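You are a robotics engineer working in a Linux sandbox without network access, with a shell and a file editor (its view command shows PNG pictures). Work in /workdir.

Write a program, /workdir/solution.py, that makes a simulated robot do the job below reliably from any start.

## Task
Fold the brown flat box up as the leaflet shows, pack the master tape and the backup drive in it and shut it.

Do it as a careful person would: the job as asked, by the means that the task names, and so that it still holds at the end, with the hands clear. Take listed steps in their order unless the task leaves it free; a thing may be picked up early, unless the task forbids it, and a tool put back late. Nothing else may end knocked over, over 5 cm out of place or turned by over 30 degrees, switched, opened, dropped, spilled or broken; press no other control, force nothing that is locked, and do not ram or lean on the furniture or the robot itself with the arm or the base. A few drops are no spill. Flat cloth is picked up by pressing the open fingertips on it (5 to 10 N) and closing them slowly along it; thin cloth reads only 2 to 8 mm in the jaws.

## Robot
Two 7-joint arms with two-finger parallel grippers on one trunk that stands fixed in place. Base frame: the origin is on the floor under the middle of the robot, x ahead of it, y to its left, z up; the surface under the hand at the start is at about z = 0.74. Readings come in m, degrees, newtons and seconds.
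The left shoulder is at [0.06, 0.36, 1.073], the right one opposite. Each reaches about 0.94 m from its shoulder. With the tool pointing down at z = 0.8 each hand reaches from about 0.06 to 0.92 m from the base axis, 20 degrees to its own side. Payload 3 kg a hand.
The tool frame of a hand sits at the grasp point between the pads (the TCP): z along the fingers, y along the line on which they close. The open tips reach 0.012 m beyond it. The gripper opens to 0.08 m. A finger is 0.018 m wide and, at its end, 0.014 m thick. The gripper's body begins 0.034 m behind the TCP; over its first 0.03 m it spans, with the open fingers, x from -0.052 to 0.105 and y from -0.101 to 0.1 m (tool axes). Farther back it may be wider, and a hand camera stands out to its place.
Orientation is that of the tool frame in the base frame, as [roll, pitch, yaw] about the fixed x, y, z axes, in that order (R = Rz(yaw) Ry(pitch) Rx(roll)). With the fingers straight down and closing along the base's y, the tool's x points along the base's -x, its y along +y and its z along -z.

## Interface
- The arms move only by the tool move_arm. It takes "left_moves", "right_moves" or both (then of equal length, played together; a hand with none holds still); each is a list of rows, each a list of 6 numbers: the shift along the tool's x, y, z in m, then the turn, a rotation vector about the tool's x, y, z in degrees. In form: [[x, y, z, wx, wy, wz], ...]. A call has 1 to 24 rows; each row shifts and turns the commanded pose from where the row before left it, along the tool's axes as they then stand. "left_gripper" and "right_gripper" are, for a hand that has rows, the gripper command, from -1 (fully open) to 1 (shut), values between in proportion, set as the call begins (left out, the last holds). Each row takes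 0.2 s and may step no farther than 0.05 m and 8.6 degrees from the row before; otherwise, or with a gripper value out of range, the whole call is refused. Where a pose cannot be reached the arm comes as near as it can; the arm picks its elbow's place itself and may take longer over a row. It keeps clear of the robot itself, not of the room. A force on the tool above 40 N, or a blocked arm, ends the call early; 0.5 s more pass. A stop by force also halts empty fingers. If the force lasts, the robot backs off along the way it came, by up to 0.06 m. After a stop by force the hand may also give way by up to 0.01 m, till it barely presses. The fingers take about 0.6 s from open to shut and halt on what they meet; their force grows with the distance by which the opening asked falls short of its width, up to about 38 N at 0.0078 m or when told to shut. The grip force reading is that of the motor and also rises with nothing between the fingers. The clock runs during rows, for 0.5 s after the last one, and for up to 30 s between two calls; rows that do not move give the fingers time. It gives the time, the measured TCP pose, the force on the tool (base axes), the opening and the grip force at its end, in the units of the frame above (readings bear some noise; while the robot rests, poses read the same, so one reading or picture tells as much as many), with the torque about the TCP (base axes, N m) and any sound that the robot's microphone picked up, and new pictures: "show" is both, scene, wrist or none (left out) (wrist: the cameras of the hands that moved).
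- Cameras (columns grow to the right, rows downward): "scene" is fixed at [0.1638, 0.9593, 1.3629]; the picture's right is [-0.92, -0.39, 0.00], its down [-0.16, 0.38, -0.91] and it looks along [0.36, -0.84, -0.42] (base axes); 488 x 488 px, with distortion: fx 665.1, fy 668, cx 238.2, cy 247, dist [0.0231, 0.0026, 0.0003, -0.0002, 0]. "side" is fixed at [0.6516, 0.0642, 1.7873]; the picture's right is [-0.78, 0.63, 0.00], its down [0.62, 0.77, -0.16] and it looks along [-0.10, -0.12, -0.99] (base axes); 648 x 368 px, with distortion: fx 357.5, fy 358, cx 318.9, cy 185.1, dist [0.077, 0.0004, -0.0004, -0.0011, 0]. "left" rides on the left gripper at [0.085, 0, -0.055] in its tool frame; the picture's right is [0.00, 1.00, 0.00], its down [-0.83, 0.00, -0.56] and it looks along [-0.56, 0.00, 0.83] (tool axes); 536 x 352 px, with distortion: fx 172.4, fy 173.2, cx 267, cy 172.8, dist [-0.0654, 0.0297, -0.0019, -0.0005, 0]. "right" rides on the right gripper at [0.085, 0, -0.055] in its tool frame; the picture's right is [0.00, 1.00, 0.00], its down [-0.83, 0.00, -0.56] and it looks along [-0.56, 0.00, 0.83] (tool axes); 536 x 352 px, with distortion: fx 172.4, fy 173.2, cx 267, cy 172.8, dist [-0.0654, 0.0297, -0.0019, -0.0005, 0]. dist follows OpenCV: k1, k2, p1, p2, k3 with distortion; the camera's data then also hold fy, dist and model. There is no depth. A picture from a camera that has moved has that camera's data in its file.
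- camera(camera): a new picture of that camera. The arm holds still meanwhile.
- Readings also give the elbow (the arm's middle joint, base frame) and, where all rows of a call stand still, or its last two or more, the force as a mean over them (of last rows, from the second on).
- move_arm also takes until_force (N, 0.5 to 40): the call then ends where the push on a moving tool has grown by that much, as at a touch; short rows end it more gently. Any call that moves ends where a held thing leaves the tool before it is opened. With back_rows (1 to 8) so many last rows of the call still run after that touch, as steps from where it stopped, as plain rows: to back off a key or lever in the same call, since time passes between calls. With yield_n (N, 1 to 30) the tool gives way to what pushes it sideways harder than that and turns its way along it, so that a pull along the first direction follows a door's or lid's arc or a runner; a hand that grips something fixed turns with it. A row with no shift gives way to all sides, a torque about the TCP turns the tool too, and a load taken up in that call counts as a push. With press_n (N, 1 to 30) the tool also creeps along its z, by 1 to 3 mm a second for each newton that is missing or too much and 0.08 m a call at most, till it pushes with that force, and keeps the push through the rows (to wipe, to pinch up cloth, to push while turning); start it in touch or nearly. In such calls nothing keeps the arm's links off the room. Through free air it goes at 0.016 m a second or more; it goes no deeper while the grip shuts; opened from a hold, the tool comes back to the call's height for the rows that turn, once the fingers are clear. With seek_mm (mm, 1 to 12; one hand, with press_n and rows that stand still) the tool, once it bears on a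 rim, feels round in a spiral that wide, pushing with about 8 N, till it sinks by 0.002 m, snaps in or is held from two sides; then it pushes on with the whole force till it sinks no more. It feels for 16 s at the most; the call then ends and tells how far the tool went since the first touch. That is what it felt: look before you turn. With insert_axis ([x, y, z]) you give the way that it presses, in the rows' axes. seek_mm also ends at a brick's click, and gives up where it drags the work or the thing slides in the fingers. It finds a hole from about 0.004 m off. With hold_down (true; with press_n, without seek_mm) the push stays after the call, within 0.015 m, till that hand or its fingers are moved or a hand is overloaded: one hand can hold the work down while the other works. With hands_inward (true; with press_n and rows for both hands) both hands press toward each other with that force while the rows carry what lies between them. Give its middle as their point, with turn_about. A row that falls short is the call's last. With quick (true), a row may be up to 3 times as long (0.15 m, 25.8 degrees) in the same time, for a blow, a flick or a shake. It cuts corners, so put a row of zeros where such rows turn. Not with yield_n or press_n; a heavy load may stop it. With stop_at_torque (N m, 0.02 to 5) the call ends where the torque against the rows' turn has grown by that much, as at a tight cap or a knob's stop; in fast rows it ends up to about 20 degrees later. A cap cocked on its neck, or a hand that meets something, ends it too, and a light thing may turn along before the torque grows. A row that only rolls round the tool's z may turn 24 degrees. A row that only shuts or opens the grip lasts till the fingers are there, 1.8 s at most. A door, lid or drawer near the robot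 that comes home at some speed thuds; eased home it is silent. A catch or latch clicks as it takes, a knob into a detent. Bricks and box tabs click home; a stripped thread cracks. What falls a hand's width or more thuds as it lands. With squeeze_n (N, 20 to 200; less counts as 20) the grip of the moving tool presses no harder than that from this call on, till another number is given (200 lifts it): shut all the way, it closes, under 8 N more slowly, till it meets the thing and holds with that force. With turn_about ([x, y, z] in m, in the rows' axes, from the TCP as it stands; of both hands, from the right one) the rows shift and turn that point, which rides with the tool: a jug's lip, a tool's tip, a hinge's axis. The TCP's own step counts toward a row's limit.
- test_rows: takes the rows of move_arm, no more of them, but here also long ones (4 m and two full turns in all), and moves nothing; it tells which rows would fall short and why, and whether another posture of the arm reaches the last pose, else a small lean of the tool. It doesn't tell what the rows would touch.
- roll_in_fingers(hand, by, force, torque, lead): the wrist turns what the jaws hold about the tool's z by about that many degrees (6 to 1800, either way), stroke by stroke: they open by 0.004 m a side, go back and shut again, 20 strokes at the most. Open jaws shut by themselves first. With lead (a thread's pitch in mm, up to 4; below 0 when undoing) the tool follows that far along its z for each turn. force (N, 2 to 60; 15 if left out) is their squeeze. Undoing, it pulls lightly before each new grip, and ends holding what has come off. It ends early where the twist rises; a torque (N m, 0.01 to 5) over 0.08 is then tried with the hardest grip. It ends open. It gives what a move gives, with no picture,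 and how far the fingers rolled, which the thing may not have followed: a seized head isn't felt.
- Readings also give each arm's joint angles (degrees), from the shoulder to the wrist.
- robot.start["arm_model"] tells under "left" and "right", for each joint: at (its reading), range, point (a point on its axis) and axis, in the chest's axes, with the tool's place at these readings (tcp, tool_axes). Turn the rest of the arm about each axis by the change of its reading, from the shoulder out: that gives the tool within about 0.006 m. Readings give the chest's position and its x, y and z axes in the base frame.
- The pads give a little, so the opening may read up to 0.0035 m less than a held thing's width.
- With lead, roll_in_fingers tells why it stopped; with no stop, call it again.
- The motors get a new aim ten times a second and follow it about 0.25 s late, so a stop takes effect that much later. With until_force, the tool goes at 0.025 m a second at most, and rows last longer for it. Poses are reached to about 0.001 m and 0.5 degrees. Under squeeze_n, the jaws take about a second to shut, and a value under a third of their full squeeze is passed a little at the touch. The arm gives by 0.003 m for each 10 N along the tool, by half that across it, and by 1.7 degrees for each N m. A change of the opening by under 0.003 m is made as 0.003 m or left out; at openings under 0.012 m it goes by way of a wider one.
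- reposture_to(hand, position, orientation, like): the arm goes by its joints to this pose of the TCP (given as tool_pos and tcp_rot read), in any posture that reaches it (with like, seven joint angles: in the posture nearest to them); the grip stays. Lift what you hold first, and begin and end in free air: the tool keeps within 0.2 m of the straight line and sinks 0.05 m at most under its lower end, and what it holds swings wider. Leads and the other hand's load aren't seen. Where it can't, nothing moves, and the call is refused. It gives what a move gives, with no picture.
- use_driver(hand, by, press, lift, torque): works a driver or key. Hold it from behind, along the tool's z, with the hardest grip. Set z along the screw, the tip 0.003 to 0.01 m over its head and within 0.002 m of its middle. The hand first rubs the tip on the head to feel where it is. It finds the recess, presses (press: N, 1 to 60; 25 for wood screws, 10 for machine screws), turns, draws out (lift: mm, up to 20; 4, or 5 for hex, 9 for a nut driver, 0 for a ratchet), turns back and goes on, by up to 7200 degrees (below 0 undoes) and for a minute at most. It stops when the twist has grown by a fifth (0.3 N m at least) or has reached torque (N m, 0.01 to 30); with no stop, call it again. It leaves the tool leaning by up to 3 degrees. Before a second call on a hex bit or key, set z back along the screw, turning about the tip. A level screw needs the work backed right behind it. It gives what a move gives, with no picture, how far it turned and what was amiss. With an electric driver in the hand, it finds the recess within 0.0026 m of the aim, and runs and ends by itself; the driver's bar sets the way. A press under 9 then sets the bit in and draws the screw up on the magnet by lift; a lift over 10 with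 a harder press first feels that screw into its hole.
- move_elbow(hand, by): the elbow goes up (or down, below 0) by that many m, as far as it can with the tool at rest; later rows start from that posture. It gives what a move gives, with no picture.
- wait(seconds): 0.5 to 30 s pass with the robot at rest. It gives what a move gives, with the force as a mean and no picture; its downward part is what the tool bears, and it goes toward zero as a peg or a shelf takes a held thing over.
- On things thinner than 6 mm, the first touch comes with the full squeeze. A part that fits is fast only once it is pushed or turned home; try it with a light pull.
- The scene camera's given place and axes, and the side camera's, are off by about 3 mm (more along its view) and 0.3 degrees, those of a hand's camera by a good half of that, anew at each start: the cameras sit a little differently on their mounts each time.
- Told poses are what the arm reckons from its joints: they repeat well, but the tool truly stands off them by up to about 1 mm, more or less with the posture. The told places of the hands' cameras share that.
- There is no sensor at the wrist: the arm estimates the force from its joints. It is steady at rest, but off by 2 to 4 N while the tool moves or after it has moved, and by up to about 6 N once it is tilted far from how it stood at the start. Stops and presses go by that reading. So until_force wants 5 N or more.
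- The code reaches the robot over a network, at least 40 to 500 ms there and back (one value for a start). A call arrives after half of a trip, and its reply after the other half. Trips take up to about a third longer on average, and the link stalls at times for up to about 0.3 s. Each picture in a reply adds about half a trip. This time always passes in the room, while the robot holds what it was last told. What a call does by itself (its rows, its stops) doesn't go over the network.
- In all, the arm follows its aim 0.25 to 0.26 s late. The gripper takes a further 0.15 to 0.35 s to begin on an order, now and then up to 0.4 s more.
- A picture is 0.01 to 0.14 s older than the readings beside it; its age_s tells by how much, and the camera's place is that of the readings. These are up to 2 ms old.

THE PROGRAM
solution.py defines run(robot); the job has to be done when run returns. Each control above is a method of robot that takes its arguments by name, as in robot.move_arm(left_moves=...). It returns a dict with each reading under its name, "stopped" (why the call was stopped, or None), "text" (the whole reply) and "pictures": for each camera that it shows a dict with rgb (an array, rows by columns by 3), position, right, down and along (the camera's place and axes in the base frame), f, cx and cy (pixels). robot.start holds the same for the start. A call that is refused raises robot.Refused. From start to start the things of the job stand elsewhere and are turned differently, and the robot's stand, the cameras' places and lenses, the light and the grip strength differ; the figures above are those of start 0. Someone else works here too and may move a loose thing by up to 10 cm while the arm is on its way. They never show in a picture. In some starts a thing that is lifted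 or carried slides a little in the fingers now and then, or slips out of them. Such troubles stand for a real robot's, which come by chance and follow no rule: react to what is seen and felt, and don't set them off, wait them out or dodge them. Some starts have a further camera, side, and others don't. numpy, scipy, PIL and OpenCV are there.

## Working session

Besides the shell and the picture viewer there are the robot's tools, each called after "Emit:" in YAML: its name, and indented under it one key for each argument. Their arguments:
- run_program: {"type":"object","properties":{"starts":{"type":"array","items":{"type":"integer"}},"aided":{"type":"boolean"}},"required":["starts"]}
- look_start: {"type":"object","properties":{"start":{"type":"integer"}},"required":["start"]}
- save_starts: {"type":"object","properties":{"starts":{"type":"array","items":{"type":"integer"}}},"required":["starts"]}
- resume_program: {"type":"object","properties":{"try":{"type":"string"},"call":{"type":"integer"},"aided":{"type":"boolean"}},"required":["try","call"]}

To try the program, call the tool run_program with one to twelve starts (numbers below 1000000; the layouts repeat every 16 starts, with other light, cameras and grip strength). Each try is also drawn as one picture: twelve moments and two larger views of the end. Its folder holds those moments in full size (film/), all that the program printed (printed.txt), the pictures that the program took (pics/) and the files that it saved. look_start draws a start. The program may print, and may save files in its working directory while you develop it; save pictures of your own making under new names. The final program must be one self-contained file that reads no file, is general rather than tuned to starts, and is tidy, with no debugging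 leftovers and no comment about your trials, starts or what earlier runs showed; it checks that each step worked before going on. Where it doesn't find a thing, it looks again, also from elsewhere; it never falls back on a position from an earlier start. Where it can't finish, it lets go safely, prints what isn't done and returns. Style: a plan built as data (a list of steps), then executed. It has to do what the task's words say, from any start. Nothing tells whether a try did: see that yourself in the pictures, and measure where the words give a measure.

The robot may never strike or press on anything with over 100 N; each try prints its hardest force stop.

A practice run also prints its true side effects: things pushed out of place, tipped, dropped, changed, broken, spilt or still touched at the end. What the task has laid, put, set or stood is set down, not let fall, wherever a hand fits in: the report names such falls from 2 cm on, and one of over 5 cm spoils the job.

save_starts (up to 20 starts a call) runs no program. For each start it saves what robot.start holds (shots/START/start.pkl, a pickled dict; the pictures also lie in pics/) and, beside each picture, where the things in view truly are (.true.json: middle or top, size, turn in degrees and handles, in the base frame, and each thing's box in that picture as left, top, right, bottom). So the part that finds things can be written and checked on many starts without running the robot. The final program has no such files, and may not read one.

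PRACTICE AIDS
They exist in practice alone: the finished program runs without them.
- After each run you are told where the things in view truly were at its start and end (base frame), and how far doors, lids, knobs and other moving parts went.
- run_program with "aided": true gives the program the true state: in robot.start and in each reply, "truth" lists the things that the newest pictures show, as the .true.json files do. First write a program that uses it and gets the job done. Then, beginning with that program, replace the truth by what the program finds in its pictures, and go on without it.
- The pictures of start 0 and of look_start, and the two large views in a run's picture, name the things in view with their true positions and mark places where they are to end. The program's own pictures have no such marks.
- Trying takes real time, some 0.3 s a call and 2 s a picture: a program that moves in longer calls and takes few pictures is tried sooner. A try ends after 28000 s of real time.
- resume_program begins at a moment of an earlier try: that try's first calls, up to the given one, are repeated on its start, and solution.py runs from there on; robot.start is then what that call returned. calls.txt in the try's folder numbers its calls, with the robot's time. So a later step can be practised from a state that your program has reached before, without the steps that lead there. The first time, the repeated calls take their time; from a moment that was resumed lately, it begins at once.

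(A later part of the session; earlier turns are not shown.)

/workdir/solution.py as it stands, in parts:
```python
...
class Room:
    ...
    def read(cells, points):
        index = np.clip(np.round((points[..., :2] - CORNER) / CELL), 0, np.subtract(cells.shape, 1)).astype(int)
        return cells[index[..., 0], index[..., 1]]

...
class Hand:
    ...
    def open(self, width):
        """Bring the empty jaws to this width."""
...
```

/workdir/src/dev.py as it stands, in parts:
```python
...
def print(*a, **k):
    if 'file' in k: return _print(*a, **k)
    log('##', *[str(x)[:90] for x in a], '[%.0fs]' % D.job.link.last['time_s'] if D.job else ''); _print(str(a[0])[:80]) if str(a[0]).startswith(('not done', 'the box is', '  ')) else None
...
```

```bash
cd /workdir; cp solution.py tmp/final_123.py; ls runs | tail -12; python - <<'E'
import glob,cv2,numpy as np
ds=sorted(glob.glob('/workdir/runs/123_*'))
for d in ds:
    L=open(d+'/printed.txt').read().split('\n'); import collections
    print(d[-3:],[(k,v) for k,v in collections.Counter(L).items() if v>1 and k and k[0]!=' '])
im=[cv2.imread(sorted(glob.glob(d+'/film/*'))[-1])[130:380,170:470] for d in ds]
cv2.imwrite('/workdir/tmp/a.png',cv2.resize(np.vstack([np.hstack(im[i:i+4]) for i in (0,4,8)]),None,fx=1.3,fy=1.3))
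E
```

```text
123_start200
123_start201
123_start202
123_start203
123_start204
123_start205
123_start206
123_start207
123_start212
123_start213
123_start214
123_start215
200 []
201 [('move the master tape out of the way', 2), ('crease the inner wall', 2)]
202 []
203 [('move the master tape out of the way', 2), ('fold up the left side', 2), ('fold up the right side', 2)]
204 [('lock the inner wall in its slots', 3), ('raise the back wall', 2)]
205 [('move the backup drive out of the way', 2), ('fold up the right side', 2)]
206 [('move the backup drive out of the way', 2), ('lock the inner wall in its slots', 5)]
207 [('crease the inner wall', 2)]
212 [('fold up the left side', 3), ('pack the master tape', 2)]
213 []
214 []
215 [('fold up the right side', 2)]
```

View /workdir/tmp/a.png

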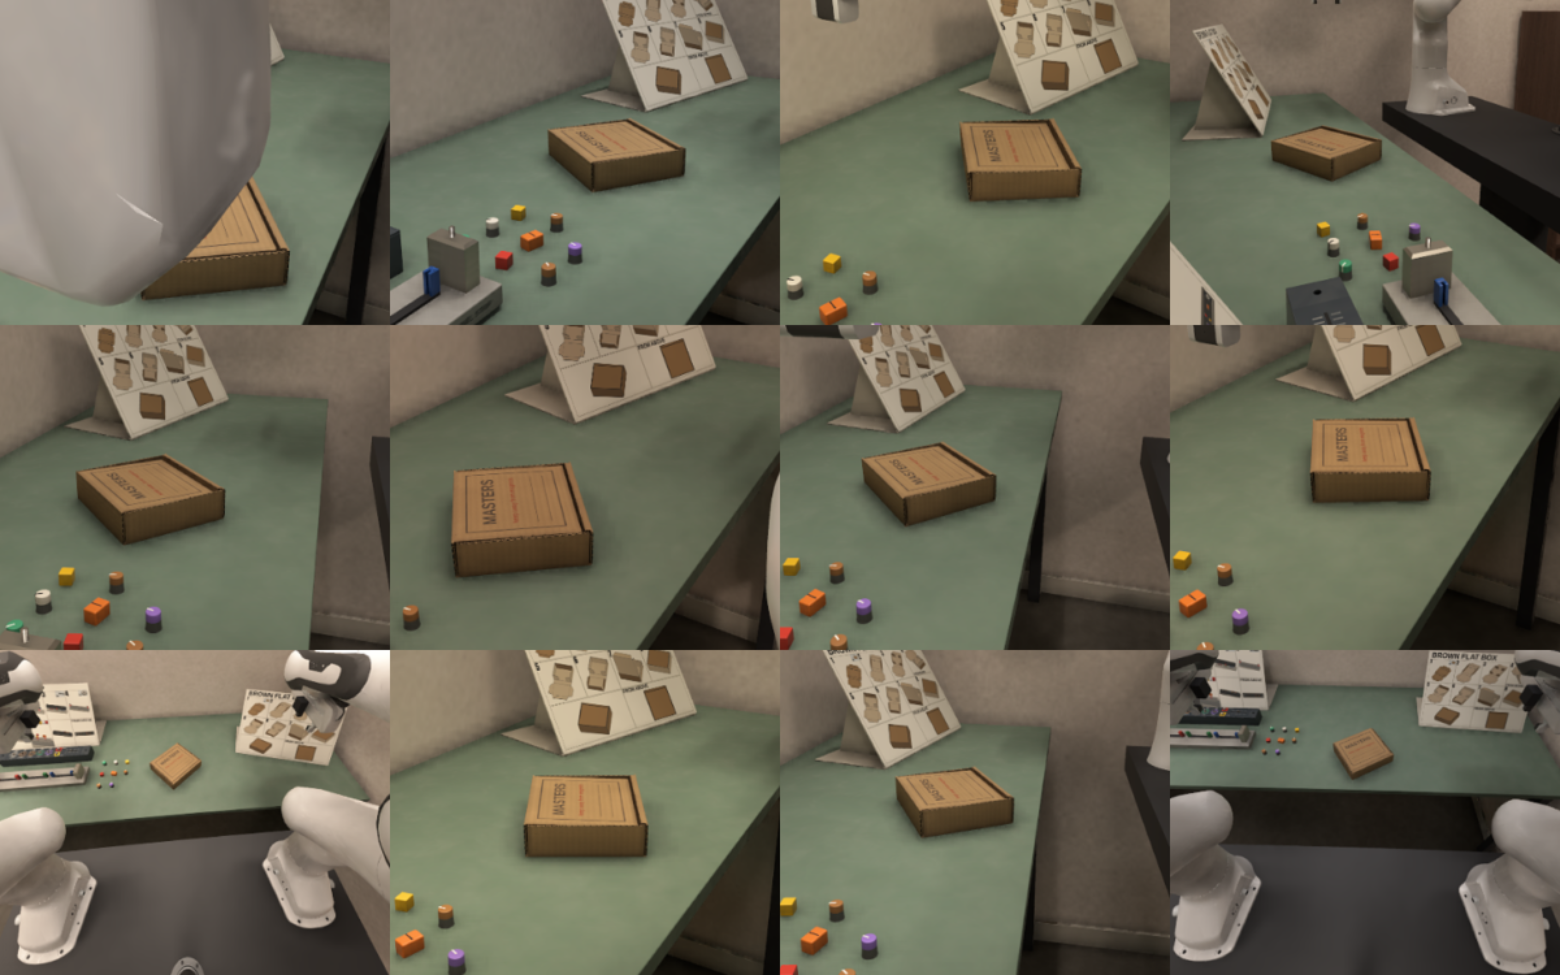

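```bash
cd /workdir; cmp solution.py tmp/final_123.py && echo same; wc -l solution.py; grep -nE "open\(|pickle|truth|import |\.json|start[ _]?[0-9]|TODO|debug" solution.py; ls; ls -d */ | head -50
```

```text
same
1753 solution.py
7:import itertools
8:import math
9:from collections import namedtuple
10:from contextlib import suppress
12:import cv2
13:import numpy as np
14:from scipy.optimize import least_squares
15:from scipy.spatial.transform import Rotation
773:    def open(self, width):
942:        hand.open(0)
1036:            hand.open(44)
1090:    hand.open(44)
1098:    hand.open(opening)
1141:            hand.open(80)
1257:        hand.open(0)
1300:        hand.open(0)
1306:        holder.open(44)
1376:        hand.open(62)
1394:        hand.open(62)
1437:        hand.open(36)
1446:        hand.open(36)
1449:        holder.open(44)
1489:            hand.open(80)
1496:        hand.open(width + (7 if job.in_box(thing) else 14))
1544:        hand.open(80)
1596:            hand.open(0)
1640:        stop.open(60)
1641:        hand.open(0)
L
S
__pycache__
dev
pics
rooms
runs
shots
solution.py
src
start0
tmp
__pycache__/
dev/
pics/
rooms/
runs/
shots/
src/
start0/
tmp/
```

```bash
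cd /workdir; sed -n 1,620p solution.py
```

```text
"""Fold a flat mailer box, pack a master tape and a backup drive in it and shut it.

Lengths are in mm, angles in degrees, forces in N. Places are in the robot's axes, with heights counted
from the table. The box's frame has its origin under the middle of the base, x across the box and y
towards the lid.
"""
import itertools
import math
from collections import namedtuple
from contextlib import suppress

import cv2
import numpy as np
from scipy.optimize import least_squares
from scipy.spatial.transform import Rotation


class Trouble(Exception):
    """A move or a look did not go as planned."""


class Slipped(Trouble):
    """What the jaws held has left them."""


# ---------------------------------------------------------------------------------------- geometry

UP = np.array([0.0, 0.0, 1.0])
TIP = (0, 0, 12)      # tool frame: the middle of the finger ends
TOE = (-9, 0, 12)     # their edge on the far side from the camera
HEEL = (9, 0, 12)     # their edge on the camera's side


def vec(*values):
    return np.array(values, float)


def sin(angle):
    return np.sin(np.radians(angle))


def cos(angle):
    return np.cos(np.radians(angle))


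def heading(angle):
    return vec(cos(angle), sin(angle), 0)


def wrap(angle):
    return (angle + 180) % 360 - 180


def unit(v):
    return v / np.maximum(np.linalg.norm(v, axis=-1, keepdims=True), 1e-9)


def rotation(rotvec):
    return Rotation.from_rotvec(rotvec, degrees=True).as_matrix()


def tool_axes(facing, lean=(0, 0)):
    """Fingers down, the camera on the side `facing`, the wrist leaning towards +x and +y by `lean`."""
    return rotation([-lean[1], lean[0], 0]) @ rotation(UP * facing) @ np.diag([1.0, -1, -1])


def tool_angles(axes, middle):
    """The inverse of tool_axes, as [facing, lean x, lean y], with facing within 180 of `middle`."""
    up = -axes[:, 2]
    lean = unit(up[:2]) * math.degrees(math.atan2(math.hypot(up[0], up[1]), up[2]))
    x = rotation([lean[1], -lean[0], 0]) @ axes[:, 0]
    return vec(middle + wrap(math.degrees(math.atan2(x[1], x[0])) - middle), *lean)


Pose = namedtuple('Pose', 'p axes')


def stance(point, facing, lean=(0, 0), at=TIP):
    """The pose of the tool that puts its point `at` on `point`."""
    axes = tool_axes(facing, lean[:2])
    return Pose(vec(*point) - axes @ at, axes)


def raised(pose, z):
    return Pose(vec(pose.p[0], pose.p[1], z), pose.axes)


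class Frame:
    """A place on the table. Called with a pose in its own axes, it gives that pose in the robot's."""

    def __init__(self, x, y, yaw, z=0):
        self.origin, self.axes = vec(x, y, z), rotation(UP * yaw)

    def __call__(self, pose):
        return Pose(self.origin + self.axes @ pose.p, self.axes @ pose.axes)

    def local(self, pose):
        return Pose(self.axes.T @ (pose.p - self.origin), self.axes.T @ pose.axes)


# ------------------------------------------------------------------------------------------ things

# A panel leaves its parent in the direction `out`, at a crease that lies `hinge` from the origin in
# that direction. Its outline is convex and is given as it lies in the flat blank.
Panel = namedtuple('Panel', 'parent out hinge outline')


def both_sides(*half):
    return list(half) + [(-x, y) for x, y in reversed(half)]


def box_panels():
    panels = {
        'base': Panel(None, 0, 0, both_sides((86.5, -76.5), (86.5, 76.5))),
        'front wall': Panel('base', -90, 76.5, both_sides((86, -119), (86, -76.5))),
        'wall top': Panel('front wall', -90, 119, both_sides((83, -126), (83, -119))),
        'inner wall': Panel('wall top', -90, 126, both_sides((80.5, -167.5), (82.5, -126))),
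        'back wall': Panel('base', 90, 76.5, both_sides((86, 76.5), (86, 119.5))),
        'lid': Panel('back wall', 90, 119.5, both_sides((82.3, 119.5), (82.3, 262.5))),
        'flap': Panel('lid', 90, 262.5, both_sides((77, 262.5), (66, 296.5))),
    }
    side = [(86.5, -73), (129.5, -73), (129.5, 73), (86.5, 73)]
    front_ear = [(89, -73), (89, -128), (117, -128), (127, -109), (127, -73)]
    back_ear = [(89, 73), (127, 73), (127, 103), (118, 122), (89, 122)]
    wing = [(82.3, 123), (92, 127), (100, 135), (116, 161), (116, 245), (82.3, 257)]
    for name, sign, out in (('left', -1, 180), ('right', 1, 0)):
        panels[f'{name} side'] = Panel('base', out, 86.5, np.multiply(side, (sign, 1)))
        panels[f'{name} front ear'] = Panel(f'{name} side', -90, 73, np.multiply(front_ear, (sign, 1)))
        panels[f'{name} back ear'] = Panel(f'{name} side', 90, 73, np.multiply(back_ear, (sign, 1)))
        panels[f'{name} wing'] = Panel('lid', out, 82.3, np.multiply(wing, (sign, 1)))
    return panels


PANELS = box_panels()
LIMITS = {name: (0, 104) for name in PANELS if 'ear' not in name}  # the angles at which a crease can rest

# Colours are log(red / green), log(blue / green) and log brightness, less those of the table.
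TABLE, CARD = vec(0, 0, 0), vec(0.31, -0.165, 0.05)
ORANGE, BLUE, LABEL = vec(0.74, -0.45, -0.1), vec(0.02, 0.2, -0.3), vec(0.12, 0.1, 0.5)
SHADED_CARD, GREY = vec(0.45, -0.28, -0.7), vec(0.15, 0.03, -0.3)
COLOURS = np.array([TABLE, CARD, SHADED_CARD, ORANGE, BLUE, LABEL, GREY])

Goods = namedtuple('Goods', 'length width height colour')
GOODS = {'master tape': Goods(80, 56, 17, BLUE), 'backup drive': Goods(100, 50, 18, ORANGE)}


class Thing:
    """A tree of flat panels. Its state is a dict of x, y, yaw, z and the angle of each crease."""

    def __init__(self, name, panels, thickness, colour, shows):
        self.name, self.panels, self.thickness, self.colour = name, panels, thickness, colour
        self.shows = vec(*shows)  # how much each of COLOURS speaks for this thing
        self.names = list(panels)
        self.state = dict.fromkeys(['x', 'y', 'yaw', 'z'] + self.names[1:], 0.0)
        self.corners, faces, samples = [], [], []
        for index, panel in enumerate(panels.values()):
            ring = np.c_[panel.outline, np.zeros(len(panel.outline))]
            self.corners.append(np.r_[ring, ring + UP * thickness])
            planes = [(*UP, thickness), (*-UP, 0)]
            for a, b in zip(ring, np.roll(ring, -1, 0)):
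                normal = unit(np.cross(b - a, UP))
                normal *= np.sign(normal @ (a - ring.mean(0)))
                planes.append((*normal, normal @ a))
                count = max(1, round(np.linalg.norm(b - a) / 6))
                samples += [(index, *(a + (b - a) * (i + 0.5) / count + UP * z), *unit(b - a))
                            for i in range(count) for z in (0, thickness)]
            faces.append(planes + planes[:1] * (8 - len(planes)))
        self.faces, samples = np.array(faces), np.array(samples)
        self.owner, self.points, self.tangents = samples[:, 0].astype(int), samples[:, 1:4], samples[:, 4:]

    @property
    def place(self):
        return vec(self.state['x'], self.state['y'], self.state['yaw'])

    @property
    def frame(self):
        return Frame(*self.place, self.state['z'])

    def placed(self, state):
        """The axes and the shift that take each panel from the flat blank to where it is."""
        frame = Frame(state['x'], state['y'], state['yaw'], state['z'])
        moves = [(frame.axes, frame.origin)]
        for name in self.names[1:]:
            panel = self.panels[name]
            axes, shift = moves[self.names.index(panel.parent)]
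            fold = rotation(heading(panel.out - 90) * state[name])
            hinge = heading(panel.out) * panel.hinge + UP * self.thickness / 2
            moves.append((axes @ fold, shift + axes @ (hinge - fold @ hinge)))
        return np.array([m[0] for m in moves]), np.array([m[1] for m in moves])

    def rim(self, state, which=slice(None)):
        """Points along the edges of the panels, and the direction of the edge at each."""
        axes, shifts = (a[self.owner[which]] for a in self.placed(state))
        return (np.einsum('nij,nj->ni', axes, self.points[which]) + shifts,
                np.einsum('nij,nj->ni', axes, self.tangents[which]))

    def hulls(self, state):
        return [corners @ axes.T + shift for corners, axes, shift in zip(self.corners, *self.placed(state))]

    def hanging_on(self, creases):
        """For each panel, whether one of these creases moves it."""
        moved = set(creases)
        for name, panel in self.panels.items():
            if panel.parent in moved:
                moved.add(name)
        return np.array([name in moved for name in self.names])

    def cast(self, state, eye, rays, ground):
        """How far each ray gets, and the colour that it should show."""
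        axes, shifts = self.placed(state)
        normals = np.einsum('pij,pfj->pfi', axes, self.faces[..., :3])
        gaps = self.faces[..., 3] + np.einsum('pfi,pi->pf', normals, shifts - eye)
        slopes = (rays @ normals.reshape(-1, 3).T + 1e-12).reshape(len(rays), *gaps.shape)
        reach = gaps / slopes
        entries = np.where(slopes < 0, reach, -np.inf)
        depth = entries.max(2)
        depth[(depth < 0) | (depth > np.where(slopes > 0, reach, np.inf).min(2))] = np.inf
        ray, panel = np.arange(len(rays)), depth.argmin(1)
        face, depth = entries[ray, panel].argmax(1), depth[ray, panel]
        light = np.where(face < 2, 0.45 + 0.55 * np.clip(normals[panel, face, 2], 0, 1), 0.6)
        return depth, np.where(np.isfinite(depth)[:, None], self.colour + np.outer(np.log(light), UP), ground)


def new_box():
    return Thing('box', PANELS, 3, CARD, (0, 1, 1, 0.5, 0.3, 0.3, 0.2))


def new_goods(name):
    length, width, height, colour = GOODS[name]
    top = Panel(None, 0, 0, both_sides((length / 2, -width / 2), (length / 2, width / 2)))
    shows = (0, 0, 0.3, 1, 0, 0.5, 0.3) if colour is ORANGE else (0, 0, 0, 0, 1, 0.8, 0.4)
    return Thing(name, {'body': top}, height, colour, shows)


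# ------------------------------------------------------------------------------------------ seeing

CELL = 4  # the table is mapped in cells of this size, from this corner on
CORNER = vec(100, -1000)
GRID = np.stack(np.meshgrid(np.arange(100, 1150, CELL), np.arange(-1000, 800, CELL), indexing='ij'), -1)
CONTRAST = vec(2.5, 2.5, 0.8)  # hue counts for more than brightness, which shadows change


def grid_at(z):
    return np.dstack([GRID, np.full(GRID.shape[:2], z)])


def fill_hull(image, points, value=1):
    hull = cv2.convexHull(np.round(np.clip(points, -9999, 9999) * 16).astype(np.int32))
    cv2.fillConvexPoly(image, hull, value, shift=4)


class Lens:
    """What is learnt about a hand's camera: how it sits on its mount and how it shows the table."""

    def __init__(self):
        self.mount = np.zeros(6)  # a shift and a turn, in the camera's axes
        self.table_colour = None

    def colours(self, rgb):
        red, green, blue = np.log(cv2.GaussianBlur(rgb.astype(np.float32), (0, 0), 0.7) + 3).transpose(2, 0, 1)
        image = np.dstack([red - green, blue - green, (red + green) / 2])
        if self.table_colour is None:
            pixels = image.reshape(-1, 3)
            greenness = -pixels[:, :2].sum(1)
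            colour = np.median(pixels[greenness > np.percentile(greenness, 85)], 0)
            for _ in range(4):
                colour = np.median(pixels[np.linalg.norm(pixels[:, :2] - colour[:2], axis=1) < 0.08], 0)
            self.table_colour = colour
        return image - self.table_colour


class View:
    """One picture of a hand's camera. Pixels that show the hand itself are blanked."""

    def __init__(self, picture, lens, tool, opening):
        self.picture, self.lens, self.f = picture, lens, picture['f']
        self.image = lens.colours(np.asarray(picture['rgb']))
        hand = np.zeros(self.image.shape[:2], np.uint8)
        for side in (-1, 1):
            finger = [(x, side * (opening / 2 + y), z) for x in (-12, 12)
                      for y, z in ((-2, 14), (17, 14), (-2, -12), (42, -35), (8, -35))]
            fill_hull(hand, self.pixels(tool.p + finger @ tool.axes.T))
        hand[int(self.pixels(tool.p + tool.axes @ (22, 0, -33))[1]):] = 1
        smooth = cv2.GaussianBlur(self.image, (0, 0), 0.8)
        self.kinds = np.linalg.norm(smooth[:, :, None, :2] - COLOURS[:, :2], axis=3).argmin(2)
        self.blank = hand > 0
        speck = abs(smooth[..., 2] - cv2.medianBlur(smooth[..., 2].copy(), 5)) > 0.06
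        self.bare = (np.linalg.norm(smooth[..., :2], axis=2) < 0.09) & ~speck & ~self.blank
        self.image[self.blank] = np.nan

    def camera(self, mount=None):
        mount = self.lens.mount if mount is None else mount
        axes = np.array([self.picture[key] for key in ('right', 'down', 'along')]).T
        return self.picture['position'] + axes @ mount[:3], axes @ rotation(mount[3:])

    def pixels(self, points):
        eye, axes = self.camera()
        x, y, z = np.moveaxis((points - eye) @ axes, -1, 0)
        x, y = (np.clip(v / np.maximum(z, 1e-3), -9, 9) for v in (x, y))
        k1, k2, p1, p2, k3 = self.picture.get('dist', [0] * 5)
        r = x * x + y * y
        scale = 1 + r * (k1 + r * (k2 + r * k3))
        u = self.picture['cx'] + self.f * (x * scale + 2 * p1 * x * y + p2 * (r + 2 * x * x))
        v = self.picture['cy'] + self.picture.get('fy', self.f) * (y * scale + p1 * (r + 2 * y * y) + 2 * p2 * x * y)
        return np.where(((z > 0) & (r < 9))[..., None], np.stack([u, v], -1), -99).astype(np.float32)

    def sample(self, image, points):
        return cv2.remap(image, self.pixels(points), None, cv2.INTER_LINEAR, borderValue=(np.nan,) * 4)

    def likeness(self, shows, points):
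        """How much the picture speaks for a thing at each point, from 0 to 1; NaN where it isn't seen."""
        return self.sample(np.where(self.blank, np.nan, shows[self.kinds]).astype(np.float32), points)


# Edges that a view should show: which rim points, the ray to the edge that was found near each, the
# direction across it, how far off it lay in pixels, how strong it is and how much it counts.
Edges = namedtuple('Edges', 'which rays across offset strength weight')


def find_edges(thing, state, view, panels, window, ground):
    """Look for the edges of these panels within `window` pixels of where the state puts them."""
    which = np.flatnonzero(panels[thing.owner])
    points, tangents = thing.rim(state, which)
    eye, axes = view.camera()
    rays, distance = unit(points - eye), np.linalg.norm(points - eye, axis=1)
    across = unit(np.cross(tangents, rays))
    length = np.linalg.norm(view.pixels(points + 3 * tangents) - view.pixels(points - 3 * tangents), axis=1)
    near, before = thing.cast(state, eye, rays - across * 0.7 / view.f, ground)
    far, after = thing.cast(state, eye, rays + across * 0.7 / view.f, ground)
    change = (after - before) * CONTRAST
    size = np.linalg.norm(change, axis=1)
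    offsets = np.arange(-window - 1, window + 1.1, 0.5)
    profile = view.sample(view.image, eye + rays[:, None] + across[:, None] * offsets[:, None] / view.f)
    slope = np.einsum('nsk,nk->ns', profile[:, 4:] - profile[:, :-4], change * CONTRAST)
< truncated lines 335-352 >
... 2, 2, 0.2, 0.2, 0.2) if lens else ()))
    least, most = np.array([LIMITS.get(key, (-np.inf, np.inf)) for key in keys + ['mount'] * 6 * bool(lens)]).T
    values = start.copy()

    def misses(values, found):
        trial, mount = {**state, **dict(zip(keys, values))}, values[len(keys):] if lens else None
        out = []
        for view, edges in zip(views, found):
            eye, axes = view.camera(mount)
            rays = unit(thing.rim(trial, edges.which)[0] - eye) @ axes
            out.append((rays * edges.across).sum(1) * view.f)
        return np.concatenate(out)

    for window in windows:
        found = [find_edges(thing, state, view, panels, window, ground) for view in views]
        trust = np.concatenate([edges.weight * edges.strength ** 2 for edges in found])
        miss = misses(values, found)
        jacobian = np.array([misses(values + step, found) - miss for step in np.eye(len(values)) * 0.01]).T / 0.01
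        step = np.zeros(len(values))
        for scale in (window, window / 2, window / 4, max(window / 8, 0.5)):
            weight = 0.4 * trust / (1 + ((miss + jacobian @ step) / scale) ** 2)
            step = -np.linalg.solve((jacobian.T * weight) @ jacobian + np.diag(sigma ** -2),
                                    (jacobian.T * weight) @ miss + (values - start) / sigma ** 2)
        values = np.clip(values + step, least, most)
        state = {**state, **dict(zip(keys, values))}
        if lens:
            lens.mount = values[len(keys):].copy()
    return state


def support(thing, state, views, panels, ground=TABLE):
    """How much edge the views bear out, and how much they should show."""
    found = [find_edges(thing, state, view, panels, 2, ground) for view in views]
    return vec(sum(edges.weight @ (edges.strength * np.exp(-(edges.offset / 2) ** 2)) for edges in found),
               sum(edges.weight.sum() for edges in found))


def search(thing, state, views, yaws, radius):
    """The state, within `radius` of the given one, whose silhouette best matches the views' colours."""
    half = int(max(np.linalg.norm(c[:, :2], axis=1).max() for c in thing.corners) / CELL) + 8
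    plane, here = state['z'] + thing.thickness, vec(state['x'], state['y'])
    maps = [np.nan_to_num(view.likeness(thing.shows, grid_at(plane)) - 0.4) for view in views]
    best, top = state, -np.inf
    for yaw in yaws:
        score, hulls = 0, thing.hulls({**state, 'yaw': yaw})
        for view, seen in zip(views, maps):
            eye, shape = view.camera()[0], np.zeros((2 * half + 1,) * 2, np.uint8)
            for hull in hulls:
                shadow = eye + (hull - eye) * ((eye[2] - plane) / np.maximum(eye[2] - hull[:, 2:], 20))
                fill_hull(shape, (shadow[:, 1::-1] - here[::-1]) / CELL + half)
            ring = cv2.dilate(shape, np.ones((7, 7), np.uint8)) - shape
            score = score + cv2.filter2D(seen, -1, shape / (shape.sum() + 1) - ring / (ring.sum() + 1))
        score[np.linalg.norm(GRID - here, axis=2) > radius] = -np.inf
        if score.max() > top:
            top, (x, y) = score.max(), GRID.reshape(-1, 2)[score.argmax()]
            best = {**state, 'x': x, 'y': y, 'yaw': yaw}
    return best


def recognise(thing, views, creases=None, radius=120, turn=24, ground=TABLE):
    """The state that the views show, and the share of its edges that they bear out.

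    `creases` gives the range of each crease whose angle is in doubt.
    """
    creases, state = creases or {}, thing.state
    loose = thing.hanging_on(creases)
    everything = np.ones_like(loose)
    calibrated = all(view.lens.mount.any() for view in views)
    place = {'x': 10, 'y': 10, 'yaw': 5, **({} if calibrated else {'z': 2})}

    def best(states, panels):
        return max(states, key=lambda s: support(thing, s, views, panels, ground) @ (1, -0.3))

    starts = [state, search(thing, state, views, state['yaw'] + np.arange(-turn, turn + 1, 6), radius)]
    state = best([fit(thing, s, views, place, ~loose, (10, 6, 3, 2), ground) for s in starts], ~loose)
    if creases:
        bent = {name: 5 for name in thing.names[1:] if abs(state[name]) > 5}
        angles = {**{name: 8 for name in bent if loose[thing.names.index(name)]}, **dict.fromkeys(creases, 20)}
        tries = itertools.product(*[np.linspace(a, b, 2 + int((b - a) / 14)) for a, b in creases.values()])
        state = best([fit(thing, {**state, **dict(zip(creases, t))}, views, angles, loose, (7, 4, 2), ground)
                      for t in tries], everything)
        state = fit(thing, state, views, {**place, **bent, **angles}, everything, (4, 3, 2), ground)
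    borne_out, expected = support(thing, state, views, everything, ground)
    return {**state, 'z': thing.state['z']}, borne_out / max(expected, 12 + len(thing.points) / 60)


# ---------------------------------------------------------------------------------------- the room

LEFT, RIGHT = 'left', 'right'
OTHER = {LEFT: RIGHT, RIGHT: LEFT}
SIDE = {LEFT: -1, RIGHT: 1}         # the box's x on the side of each hand
FACING = {LEFT: 70, RIGHT: 290}     # the middle of the facings that each wrist can turn to
HAND_BALLS = [(0, -78, -62, 30), (0, 78, -62, 30), (92, 0, -67, 20), (-38, 0, -65, 20),
              (0, 0, -150, 55), (0, 0, -210, 75)]  # the hand without its fingers: x, y, z and radius
LOW = 28            # things up to this height are low
HOVER = 130         # a hand travels this high over the box,
ALOFT = 330         # and this high over everything


def span(line, back):
    """How far an arm is stretched, with its flange at the end of `line` from the shoulder and its tool along `back`."""
    return np.linalg.norm(line - 88 * unit(line - back * (line * back).sum(-1, keepdims=True)), axis=-1)


def distances(taken):
    """The distance of each cell from the taken ones, negative inside them."""
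    outside, inside = (cv2.distanceTransform(m.astype(np.uint8), cv2.DIST_L2, 5) for m in (~taken, taken))
    return np.clip(outside - inside, -200, 200) * CELL


def footprint(hulls, margin=0):
    cells = np.zeros(GRID.shape[:2], np.uint8)
    for hull in hulls:
        fill_hull(cells, (hull[:, 1::-1] - CORNER[::-1]) / CELL)
    return distances(cells > 0) <= margin


class Needs:
    """The room that some work takes, in the frame of the thing that is worked on.

    `stances` are pairs of a hand and a pose, `outline` is the thing's own extent and `feet` are the
    points that need the table under them. `yaws` are the least and most that the thing may be turned, and
    `together` says that the two hands are there at the same time.
    """

    def __init__(self, stances=(), outline=(), feet=(), yaws=(-360, 360), together=False, shut=False):
        self.stances, self.feet, self.yaws, self.together = list(stances), np.reshape(feet, (-1, 2)), yaws, together
        hand = np.r_[[(0, side * (7 if shut else 47), 4, 11) for side in (-1, 1)], HAND_BALLS]
        balls = [np.c_[pose.p + hand[:, :3] @ pose.axes.T, hand[:, 3]] for _, pose in stances]
        self.balls = np.concatenate(balls + [np.array([(x, y, 0, 5) for x, y in outline]).reshape(-1, 4)])


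def outline(thing, angles):
    """Points round the thing as it is seen from above, in its own frame."""
    points = np.concatenate(thing.hulls({**angles, 'x': 0, 'y': 0, 'yaw': 0, 'z': 0}))
    ring = cv2.convexHull(points[:, :2].astype(np.float32))[:, 0]
    return np.concatenate([np.linspace(a, b, 1 + int(np.linalg.norm(b - a) / 30), endpoint=False)
                           for a, b in zip(ring, np.roll(ring, -1, 0))])


class Room:
    """The table's edge and what stands on the table, carved out of several views."""

    def __init__(self, views, box, goods, shoulders):
        self.shoulders = shoulders
        free = np.zeros((2, *GRID.shape[:2]), bool)
        for view in views:
            clear = cv2.erode(np.uint8(view.bare), np.ones((3, 3)))
            blank = np.zeros_like(clear)
            for hull in box.hulls(box.state):
                fill_hull(blank, view.pixels(hull))
            for level, (height, image) in enumerate(((0, clear), (45, clear | cv2.dilate(blank, np.ones((5, 5)))))):
                free[level] |= view.sample(np.float32(image * ~view.blank), grid_at(height)) > 0.5
        table = GRID[cv2.erode(free[0].astype(np.uint8), np.ones((9, 9))) > 0]
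        self.edge, self.wall = np.percentile(table, 0.3, axis=0) - 4 * CELL
        free[0] |= footprint(box.hulls(box.state), 8) | footprint([t.hulls(t.state)[0] for t in goods], 12)
        free[0] |= (GRID[..., 0] < self.edge + 12) & (GRID[..., 0] > 190) & (GRID[..., 1] > self.wall)
        self.fixed_low, self.fixed_tall = (cv2.morphologyEx(np.uint8(taken), cv2.MORPH_OPEN, np.ones((2, 2))) > 0
                                           for taken in (~free[0], ~free[0] & ~free[1]))
        self.mind()

    def mind(self, low=False, tall=False):
        """From now on, keep clear of these cells too."""
        self.low, self.tall = distances(self.fixed_low | low | tall), distances(self.fixed_tall | tall)

    @staticmethod
    def read(cells, points):
        index = np.clip(np.round((points[..., :2] - CORNER) / CELL), 0, np.subtract(cells.shape, 1)).astype(int)
        return cells[index[..., 0], index[..., 1]]

    def margins(self, needs, places):
        """For each place (x, y, yaw), what is to spare: from low things, tall things, the edge, in reach."""
        c, s = cos(places[:, 2:]), sin(places[:, 2:])

        def spread(points):
            x, y = np.reshape(points, (-1, np.shape(points)[-1])).T[:2]
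            return np.stack([places[:, :1] + c * x - s * y, places[:, 1:2] + s * x + c * y], -1)

        def turn(direction):
            return np.c_[spread(direction)[:, 0] - places[:, :2], np.full(len(places), direction[2])]

        balls, bottom, radius = spread(needs.balls), needs.balls[:, 2] - needs.balls[:, 3], needs.balls[:, 3]
        tall = [self.read(self.tall, balls) - radius - 12]
        reach, arms = [10 + 4 * (np.ptp(needs.yaws) / 2 - abs(wrap(places[:, 2] - np.mean(needs.yaws))))], []
        for hand, pose in needs.stances:
            back, shoulder = turn(-pose.axes[:, 2]), self.shoulders[hand]
            flange = turn(pose.p) + places * (1, 1, 0) + 207 * back
            line = flange - shoulder
            facing = FACING[hand] + wrap(places[:, 2] + tool_angles(pose.axes, 0)[0] - FACING[hand])
            roll = facing - 180 - np.degrees(np.arctan2(line[:, 1], line[:, 0])) - 50 * SIDE[hand]
            reach += [700 - span(line, back), span(line, back) - 240, 2 * (152 - abs(roll))]
            elbow = -0.6 * line + 170 * SIDE[hand] * unit(np.cross(line, UP)) + 150 * UP
            wrist = flange + 88 * unit(elbow - back * (elbow * back).sum(1)[:, None])
            tall.append(self.read(self.tall, wrist) - 50)
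            arms.append((hand, flange, wrist, unit(flange + elbow - wrist)))
        for (hand, _, wrist, forearm), (other, flange, _, _) in itertools.permutations(arms, 2):
            if hand != other and needs.together:
                reach += [np.linalg.norm((wrist + forearm * d - flange)[:, :2], axis=1) - 175 for d in (0, 70, 140)]
        kinds = ((self.read(self.low, balls) - radius - 8)[:, bottom < LOW], np.column_stack(tall),
                 spread(needs.feet)[..., 0] - self.edge - 12, np.column_stack(reach))
        return np.stack([kind.min(1, initial=99) for kind in kinds], 1)

    def places(self, yaws):
        return np.array(list(itertools.product(np.arange(self.edge - 30, 850, 10), range(-720, 721, 10), yaws)))

    def route(self, needs, start, goal, pivot=(0, 0, 0), care=(15, 5, 1, 1), turnable=None):
        """The three legs of a way: straight to where there is room to turn, round `pivot`, straight to the goal.

        `care` weighs the four margins. `turnable` gives a further margin for the places of the turn.
        """
        turning = turned(start, pivot, np.linspace(0, goal[2] - start[2], 13))
        direct = (goal - turning[-1])[:2]
        spots = [(0, 0), direct, *(direct / 2 + list(itertools.product(range(-160, 161, 20), repeat=2)))]
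        turning = turning + np.array([(x, y, 0) for x, y in spots])[:, None]
        legs = np.linspace(start, turning[:, 0], 8, axis=1), turning, np.linspace(turning[:, -1], goal, 8, axis=1)
        ways = np.concatenate(legs, 1)
        risks = (np.maximum(12 - self.margins(needs, ways.reshape(-1, 3)), 0) ** 2 @ care).reshape(len(ways), -1)
        if turnable:
            risks[:, 8:21] += 10 * np.maximum(12 - turnable(turning.reshape(-1, 3)), 0).reshape(len(ways), -1) ** 2
        costs = (np.linalg.norm(np.diff(ways, axis=1) * (1, 1, 3), axis=2) * (1 + risks[:, 1:] / 30)).sum(1)
        costs[0] = 0.8 * costs[0] - 30
        return [leg[costs.argmin()] for leg in legs]


def turned(place, pivot, angles):
    """The places that a thing passes as it turns by these angles round one of its points."""
    yaws = place[2] + angles
    return np.c_[place[:2] + ((rotation(UP * place[2]) - rotation(np.outer(yaws, UP))) @ pivot)[:, :2], yaws]


def without_halts(legs):
    way = np.concatenate(legs)
    return way[np.linalg.norm(np.diff(way, axis=0, append=np.inf), axis=1) > 0.01]


# ---------------------------------------------------------------------------------------- the arms

TABLE_HEIGHT = 740


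class Arm:
    """The joints of one arm, for choosing a posture that keeps it off the other arm and off the room's wall."""

    def __init__(self, start, name):
        model, chest = start['arm_model'][name], vec(*start['chest axes']).T
        origin = vec(*start['chest position']) - UP * TABLE_HEIGHT / 1000
        self.side, self.at = -SIDE[name], vec(*model['at'])
        self.least, self.most = vec(*model['range']).T + [[8], [-8]]
        self.middle = (self.least + self.most) / 2
        self.points = (vec(*model['point']) @ chest.T + origin) * 1000
        self.axes = unit(vec(*model['axis']) @ chest.T)
        self.tool = Pose((chest @ model['tcp'] + origin) * 1000, chest @ vec(*model['tool_axes']).T)

    def forward(self, joints):
        """The tool's pose, and a point on the axis of each joint."""
        axes, shift, points = np.eye(3), np.zeros(3), []
        for turn, point in zip(rotation(self.axes * (joints - self.at)[:, None]), self.points):
            points.append(axes @ point + shift)
            axes, shift = axes @ turn, shift + axes @ (point - turn @ point)
        return Pose(axes @ self.tool.p + shift, axes @ self.tool.axes), points

    def within_reach(self, pose):
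        """The pose, drawn in if it is too far from the shoulder, and leaning away from it if it is too near."""
        line = pose.p - 207 * pose.axes[:, 2] - self.points[0]
        stretch, away = span(line, -pose.axes[:, 2]), unit(line * (1, 1, 0))
        lean = rotation(np.cross(UP, away) * np.clip((290 - stretch) / 3.6, 0, 25))
        return Pose(pose.p - away * max(stretch - 695, 0), lean @ pose.axes)

    def swing(self, joints):
```

Emit:
run_program:
  starts: [208,209,210,211,224,225,226,227,217,220,222,230]

```text
start 208: the program ran to its end; ended at 1089 s after 556 calls; force stops 2, the hardest at 40 N; side effects: none; picture: runs/124_start208/film.png
truly, at the start (base frame, m): brown flat box middle [0.578, -0.058, 0.741], turned -84.0 degrees; master tape middle [0.588, 0.163, 0.748], turned -59.0 degrees; brown flat box inside top [0.58, -0.058, 0.743], turned -84.0 degrees; backup drive middle [0.759, 0.183, 0.749], turned 74.0 degrees; brown strip knob middle [0.618, 0.326, 0.749], turned -80.0 degrees; yellow key cap middle [0.678, 0.326, 0.747], turned -78.0 degrees; orange fader cap middle [0.618, 0.378, 0.748], turned -105.0 degrees; purple strip knob middle [0.558, 0.378, 0.749], turned -110.0 degrees; white strip knob middle [0.678, 0.378, 0.749], turned -65.0 degrees; brown flat box right front ear middle [0.49, -0.177, 0.741], turned to -0.0 degrees (shut 90.0, open 0.0); brown flat box right side middle [0.59, -0.166, 0.741], turned to 0.0 degrees (shut 90.0, open 0.0); red key cap middle [0.618, 0.43, 0.747], turned -78.0 degrees; brown strip knob middle [0.558, 0.43, 0.749], turned -125.0 degrees; green strip knob middle [0.678, 0.43, 0.749], turned -45.0 degrees; brown flat box front wall middle [0.48, -0.069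, 0.741], turned to -0.0 degrees (shut 90.0, open 0.0); brown flat box wall top middle [0.456, -0.072, 0.741], turned to -0.0 degrees (shut 90.0, open 0.0)
truly, at the end (base frame, m): brown flat box middle [0.508, -0.001, 0.741], turned -60.0 degrees; master tape middle [0.483, 0.033, 0.751], turned 31.0 degrees; brown flat box inside top [0.509, 0.0, 0.743], turned -60.0 degrees; backup drive middle [0.523, -0.029, 0.752], turned -150.0 degrees; brown strip knob middle [0.558, 0.43, 0.749], turned -125.0 degrees; purple strip knob middle [0.558, 0.378, 0.749], turned -110.0 degrees; red key cap middle [0.618, 0.43, 0.747], turned -78.0 degrees; orange fader cap middle [0.618, 0.378, 0.748], turned -105.0 degrees; brown strip knob middle [0.618, 0.326, 0.749], turned -80.0 degrees; green strip knob middle [0.678, 0.43, 0.749], turned -45.0 degrees; white strip knob middle [0.678, 0.378, 0.749], turned -65.0 degrees
truly, parts that move: brown flat box right front ear turns from 90 (shut) to 0 (open) degrees: -0 at the start, -78.8 to 158.2 on the way, 89.6 at the end; brown flat box right side turns from 90 (shut) to 0 (open) degrees: 0 at the start, 0 to 161.4 on the way, 90.1 at the end; brown flat box front wall turns from 90 (shut) to 0 (open) degrees: -0 at the start, -0.3 to 90.7 on the way, 89.4 at the end; brown flat box wall top turns from 90 (shut) to 0 (open) degrees: -0 at the start, -0 to 83.5 on the way, 80.7 at the end; brown flat box inner wall turns from 90 (shut) to 0 (open) degrees: 0 at the start, 0 to 154.4 on the way, 98.3 at the end; brown flat box right back ear turns from 90 (shut) to 0 (open) degrees: 0 at the start, -78.8 to 158.2 on the way, 89.4 at the end; brown flat box back wall turns from 90 (shut) to 0 (open) degrees: -0 at the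 start, -0.4 to 90.6 on the way, 88.5 at the end; brown flat box left front ear turns from 90 (shut) to 0 (open) degrees: -0 at the start, -78.9 to 158.9 on the way, 89.5 at the end
look over the table
choose where to fold
move the master tape out of the way
move the backup drive out of the way
feel the table with the right hand
feel the table with the left hand
calibrate the cameras
fold up the left side
  the left hand stopped in row 3 (right hand): the force on the tool passed its limit at 40 N (the readings are from after the stop); the commanded pose is now the measured one
fold up the right side
turn in the right front ear
turn in the right back ear
turn in the left front ear
turn in the left back ear
crease the inner wall
raise the front wall
lock the inner wall in its slots
  the right hand stopped in row 3 (right hand): the force on the tool passed its limit at 40 N (the readings are from after the stop); the commanded pose is now the measured one
lock the inner wall in its slots
fold up the flap
fold up the left wing
fold up the right wing
raise the back wall
pack the master tape
pack the backup drive
shut the lid
the box is packed and shut

start 209: the program ran to its end; ended at 1103 s after 563 calls; force stops 0; side effects: none; picture: runs/124_start209/film.png
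truly, at the start (base frame, m): brown flat box middle [0.517, -0.051, 0.741], turned -124.0 degrees; master tape middle [0.708, 0.113, 0.748], turned 129.0 degrees; brown flat box inside top [0.519, -0.052, 0.743], turned -124.0 degrees; backup drive middle [0.48, 0.165, 0.749], turned -7.0 degrees; brown flat box right back ear middle [0.537, -0.195, 0.741], turned to 0.0 degrees (shut 90.0, open 0.0); yellow key cap middle [0.528, 0.226, 0.747], turned -78.0 degrees; brown flat box back wall middle [0.598, -0.106, 0.741], turned to -0.0 degrees (shut 90.0, open 0.0); white strip knob middle [0.528, 0.278, 0.749], turned -65.0 degrees; brown flat box right side middle [0.456, -0.14, 0.741], turned to 0.0 degrees (shut 90.0, open 0.0); brown strip knob middle [0.468, 0.226, 0.749], turned -80.0 degrees; brown flat box right lid wing middle [0.622, -0.241, 0.741], turned to 0.0 degrees (shut 90.0, open 0.0); orange fader cap middle [0.468, 0.278, 0.748], turned -105.0 degrees; green strip knob middle [0.528, 0.33, 0.749], turned -45.0 degrees; brown flat box lid middle [0.675, -0.159, 0.741], turned to 0.0 degrees (shut 90.0, open 0.0); red key cap middle [0.468, 0.33, 0.747], turned -78.0 degrees; brown flat box left front ear middle [0.495, 0.095, 0.741], turned to -0.0 degrees (shut 90.0, open 0.0)
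truly, at the end (base frame, m): brown flat box middle [0.481, 0.0, 0.741], turned -50.0 degrees; master tape middle [0.451, 0.031, 0.751], turned -140.0 degrees; brown flat box inside top [0.482, 0.001, 0.743], turned -50.0 degrees; backup drive middle [0.512, -0.037, 0.752], turned 44.0 degrees; brown strip knob middle [0.408, 0.33, 0.749], turned -125.0 degrees; red key cap middle [0.468, 0.33, 0.747], turned -78.0 degrees; purple strip knob middle [0.408, 0.278, 0.749], turned -110.0 degrees; orange fader cap middle [0.468, 0.278, 0.748], turned -105.0 degrees; green strip knob middle [0.528, 0.33, 0.749], turned -45.0 degrees; channel strip plinth middle [0.463, 0.59, 0.782], turned -90.0 degrees; white strip knob middle [0.528, 0.278, 0.749], turned -65.0 degrees; brown strip knob middle [0.468, 0.226, 0.749], turned -80.0 degrees; channel strip hood middle [0.583, 0.59, 0.765], turned -90.0 degrees; leaflet middle [0.69, -0.522, 0.873], turned -102.0 degrees; yellow key cap middle [0.528, 0.226, 0.747], turned -78.0 degrees
truly, parts that move: brown flat box right back ear turns from 90 (shut) to 0 (open) degrees: 0 at the start, -78.8 to 158.9 on the way, 89.4 at the end; brown flat box back wall turns from 90 (shut) to 0 (open) degrees: -0 at the start, -0.4 to 90.6 on the way, 88.7 at the end; brown flat box right side turns from 90 (shut) to 0 (open) degrees: 0 at the start, -0.1 to 161.7 on the way, 89.7 at the end; brown flat box right lid wing turns from 90 (shut) to 0 (open) degrees: 0 at the start, -0.1 to 172 on the way, 94.7 at the end; brown flat box lid turns from 90 (shut) to 0 (open) degrees: 0 at the start, -0.1 to 94 on the way, 94 at the end; brown flat box left front ear turns from 90 (shut) to 0 (open) degrees: -0 at the start, -78.9 to 157.7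 on the way, 89.5 at the end; brown flat box left back ear turns from 90 (shut) to 0 (open) degrees: 0 at the start, -78.9 to 157.4 on the way, 89.4 at the end; brown flat box right front ear turns from 90 (shut) to 0 (open) degrees: -0 at the start, -78.9 to 160.1 on the way, 89.5 at the end
look over the table
choose where to fold
move the master tape out of the way
move the backup drive out of the way
feel the table with the right hand
feel the table with the left hand
calibrate the cameras
fold up the left side
fold up the right side
turn in the right front ear
turn in the right back ear
turn in the left front ear
turn in the left back ear
crease the inner wall
raise the front wall
lock the inner wall in its slots
fold up the flap
fold up the left wing
fold up the right wing
raise the back wall
pack the master tape
pack the backup drive
shut the lid
the box is packed and shut

start 210: the program ran to its end; ended at 1137 s after 545 calls; force stops 0; side effects: none; picture: runs/124_start210/film.png
truly, at the start (base frame, m): brown flat box middle [0.469, -0.132, 0.741], turned -87.0 degrees; master tape middle [0.426, 0.209, 0.748], turned 96.0 degrees; brown flat box inside top [0.47, -0.132, 0.743], turned -87.0 degrees; backup drive middle [0.634, 0.104, 0.749], turned -165.0 degrees; brown strip knob middle [0.518, 0.226, 0.749], turned -80.0 degrees; purple strip knob middle [0.458, 0.278, 0.749], turned -110.0 degrees; orange fader cap middle [0.518, 0.278, 0.748], turned -105.0 degrees; brown strip knob middle [0.458, 0.33, 0.749], turned -125.0 degrees; yellow key cap middle [0.578, 0.226, 0.747], turned -78.0 degrees; white strip knob middle [0.578, 0.278, 0.749], turned -65.0 degrees; red key cap middle [0.518, 0.33, 0.747], turned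 -78.0 degrees; brown flat box right back ear middle [0.571, -0.236, 0.741], turned to 0.0 degrees (shut 90.0, open 0.0); green strip knob middle [0.578, 0.33, 0.749], turned -45.0 degrees; brown flat box right lid wing middle [0.667, -0.221, 0.741], turned to 0.0 degrees (shut 90.0, open 0.0); brown flat box back wall middle [0.567, -0.128, 0.741], turned to -0.0 degrees (shut 90.0, open 0.0); brown flat box lid middle [0.66, -0.123, 0.741], turned to 0.0 degrees (shut 90.0, open 0.0)
truly, at the end (base frame, m): brown flat box middle [0.508, -0.01, 0.741], turned -60.0 degrees; master tape middle [0.485, 0.026, 0.751], turned -151.0 degrees; brown flat box inside top [0.509, -0.009, 0.743], turned -60.0 degrees; backup drive middle [0.525, -0.035, 0.752], turned 30.0 degrees; brown strip knob middle [0.458, 0.33, 0.749], turned -125.0 degrees; purple strip knob middle [0.458, 0.278, 0.749], turned -110.0 degrees; red key cap middle [0.518, 0.33, 0.747], turned -78.0 degrees; channel strip plinth middle [0.513, 0.59, 0.782], turned -90.0 degrees; orange fader cap middle [0.518, 0.278, 0.748], turned -105.0 degrees; green strip knob middle [0.578, 0.33, 0.749], turned -45.0 degrees; leaflet middle [0.679, -0.532, 0.873], turned -101.0 degrees; brown strip knob middle [0.518, 0.226, 0.749], turned -80.0 degrees; white strip knob middle [0.578, 0.278, 0.749], turned -65.0 degrees; channel strip hood middle [0.633, 0.59, 0.765], turned -90.0 degrees; yellow key cap middle [0.578, 0.226, 0.747], turned -78.0 degrees
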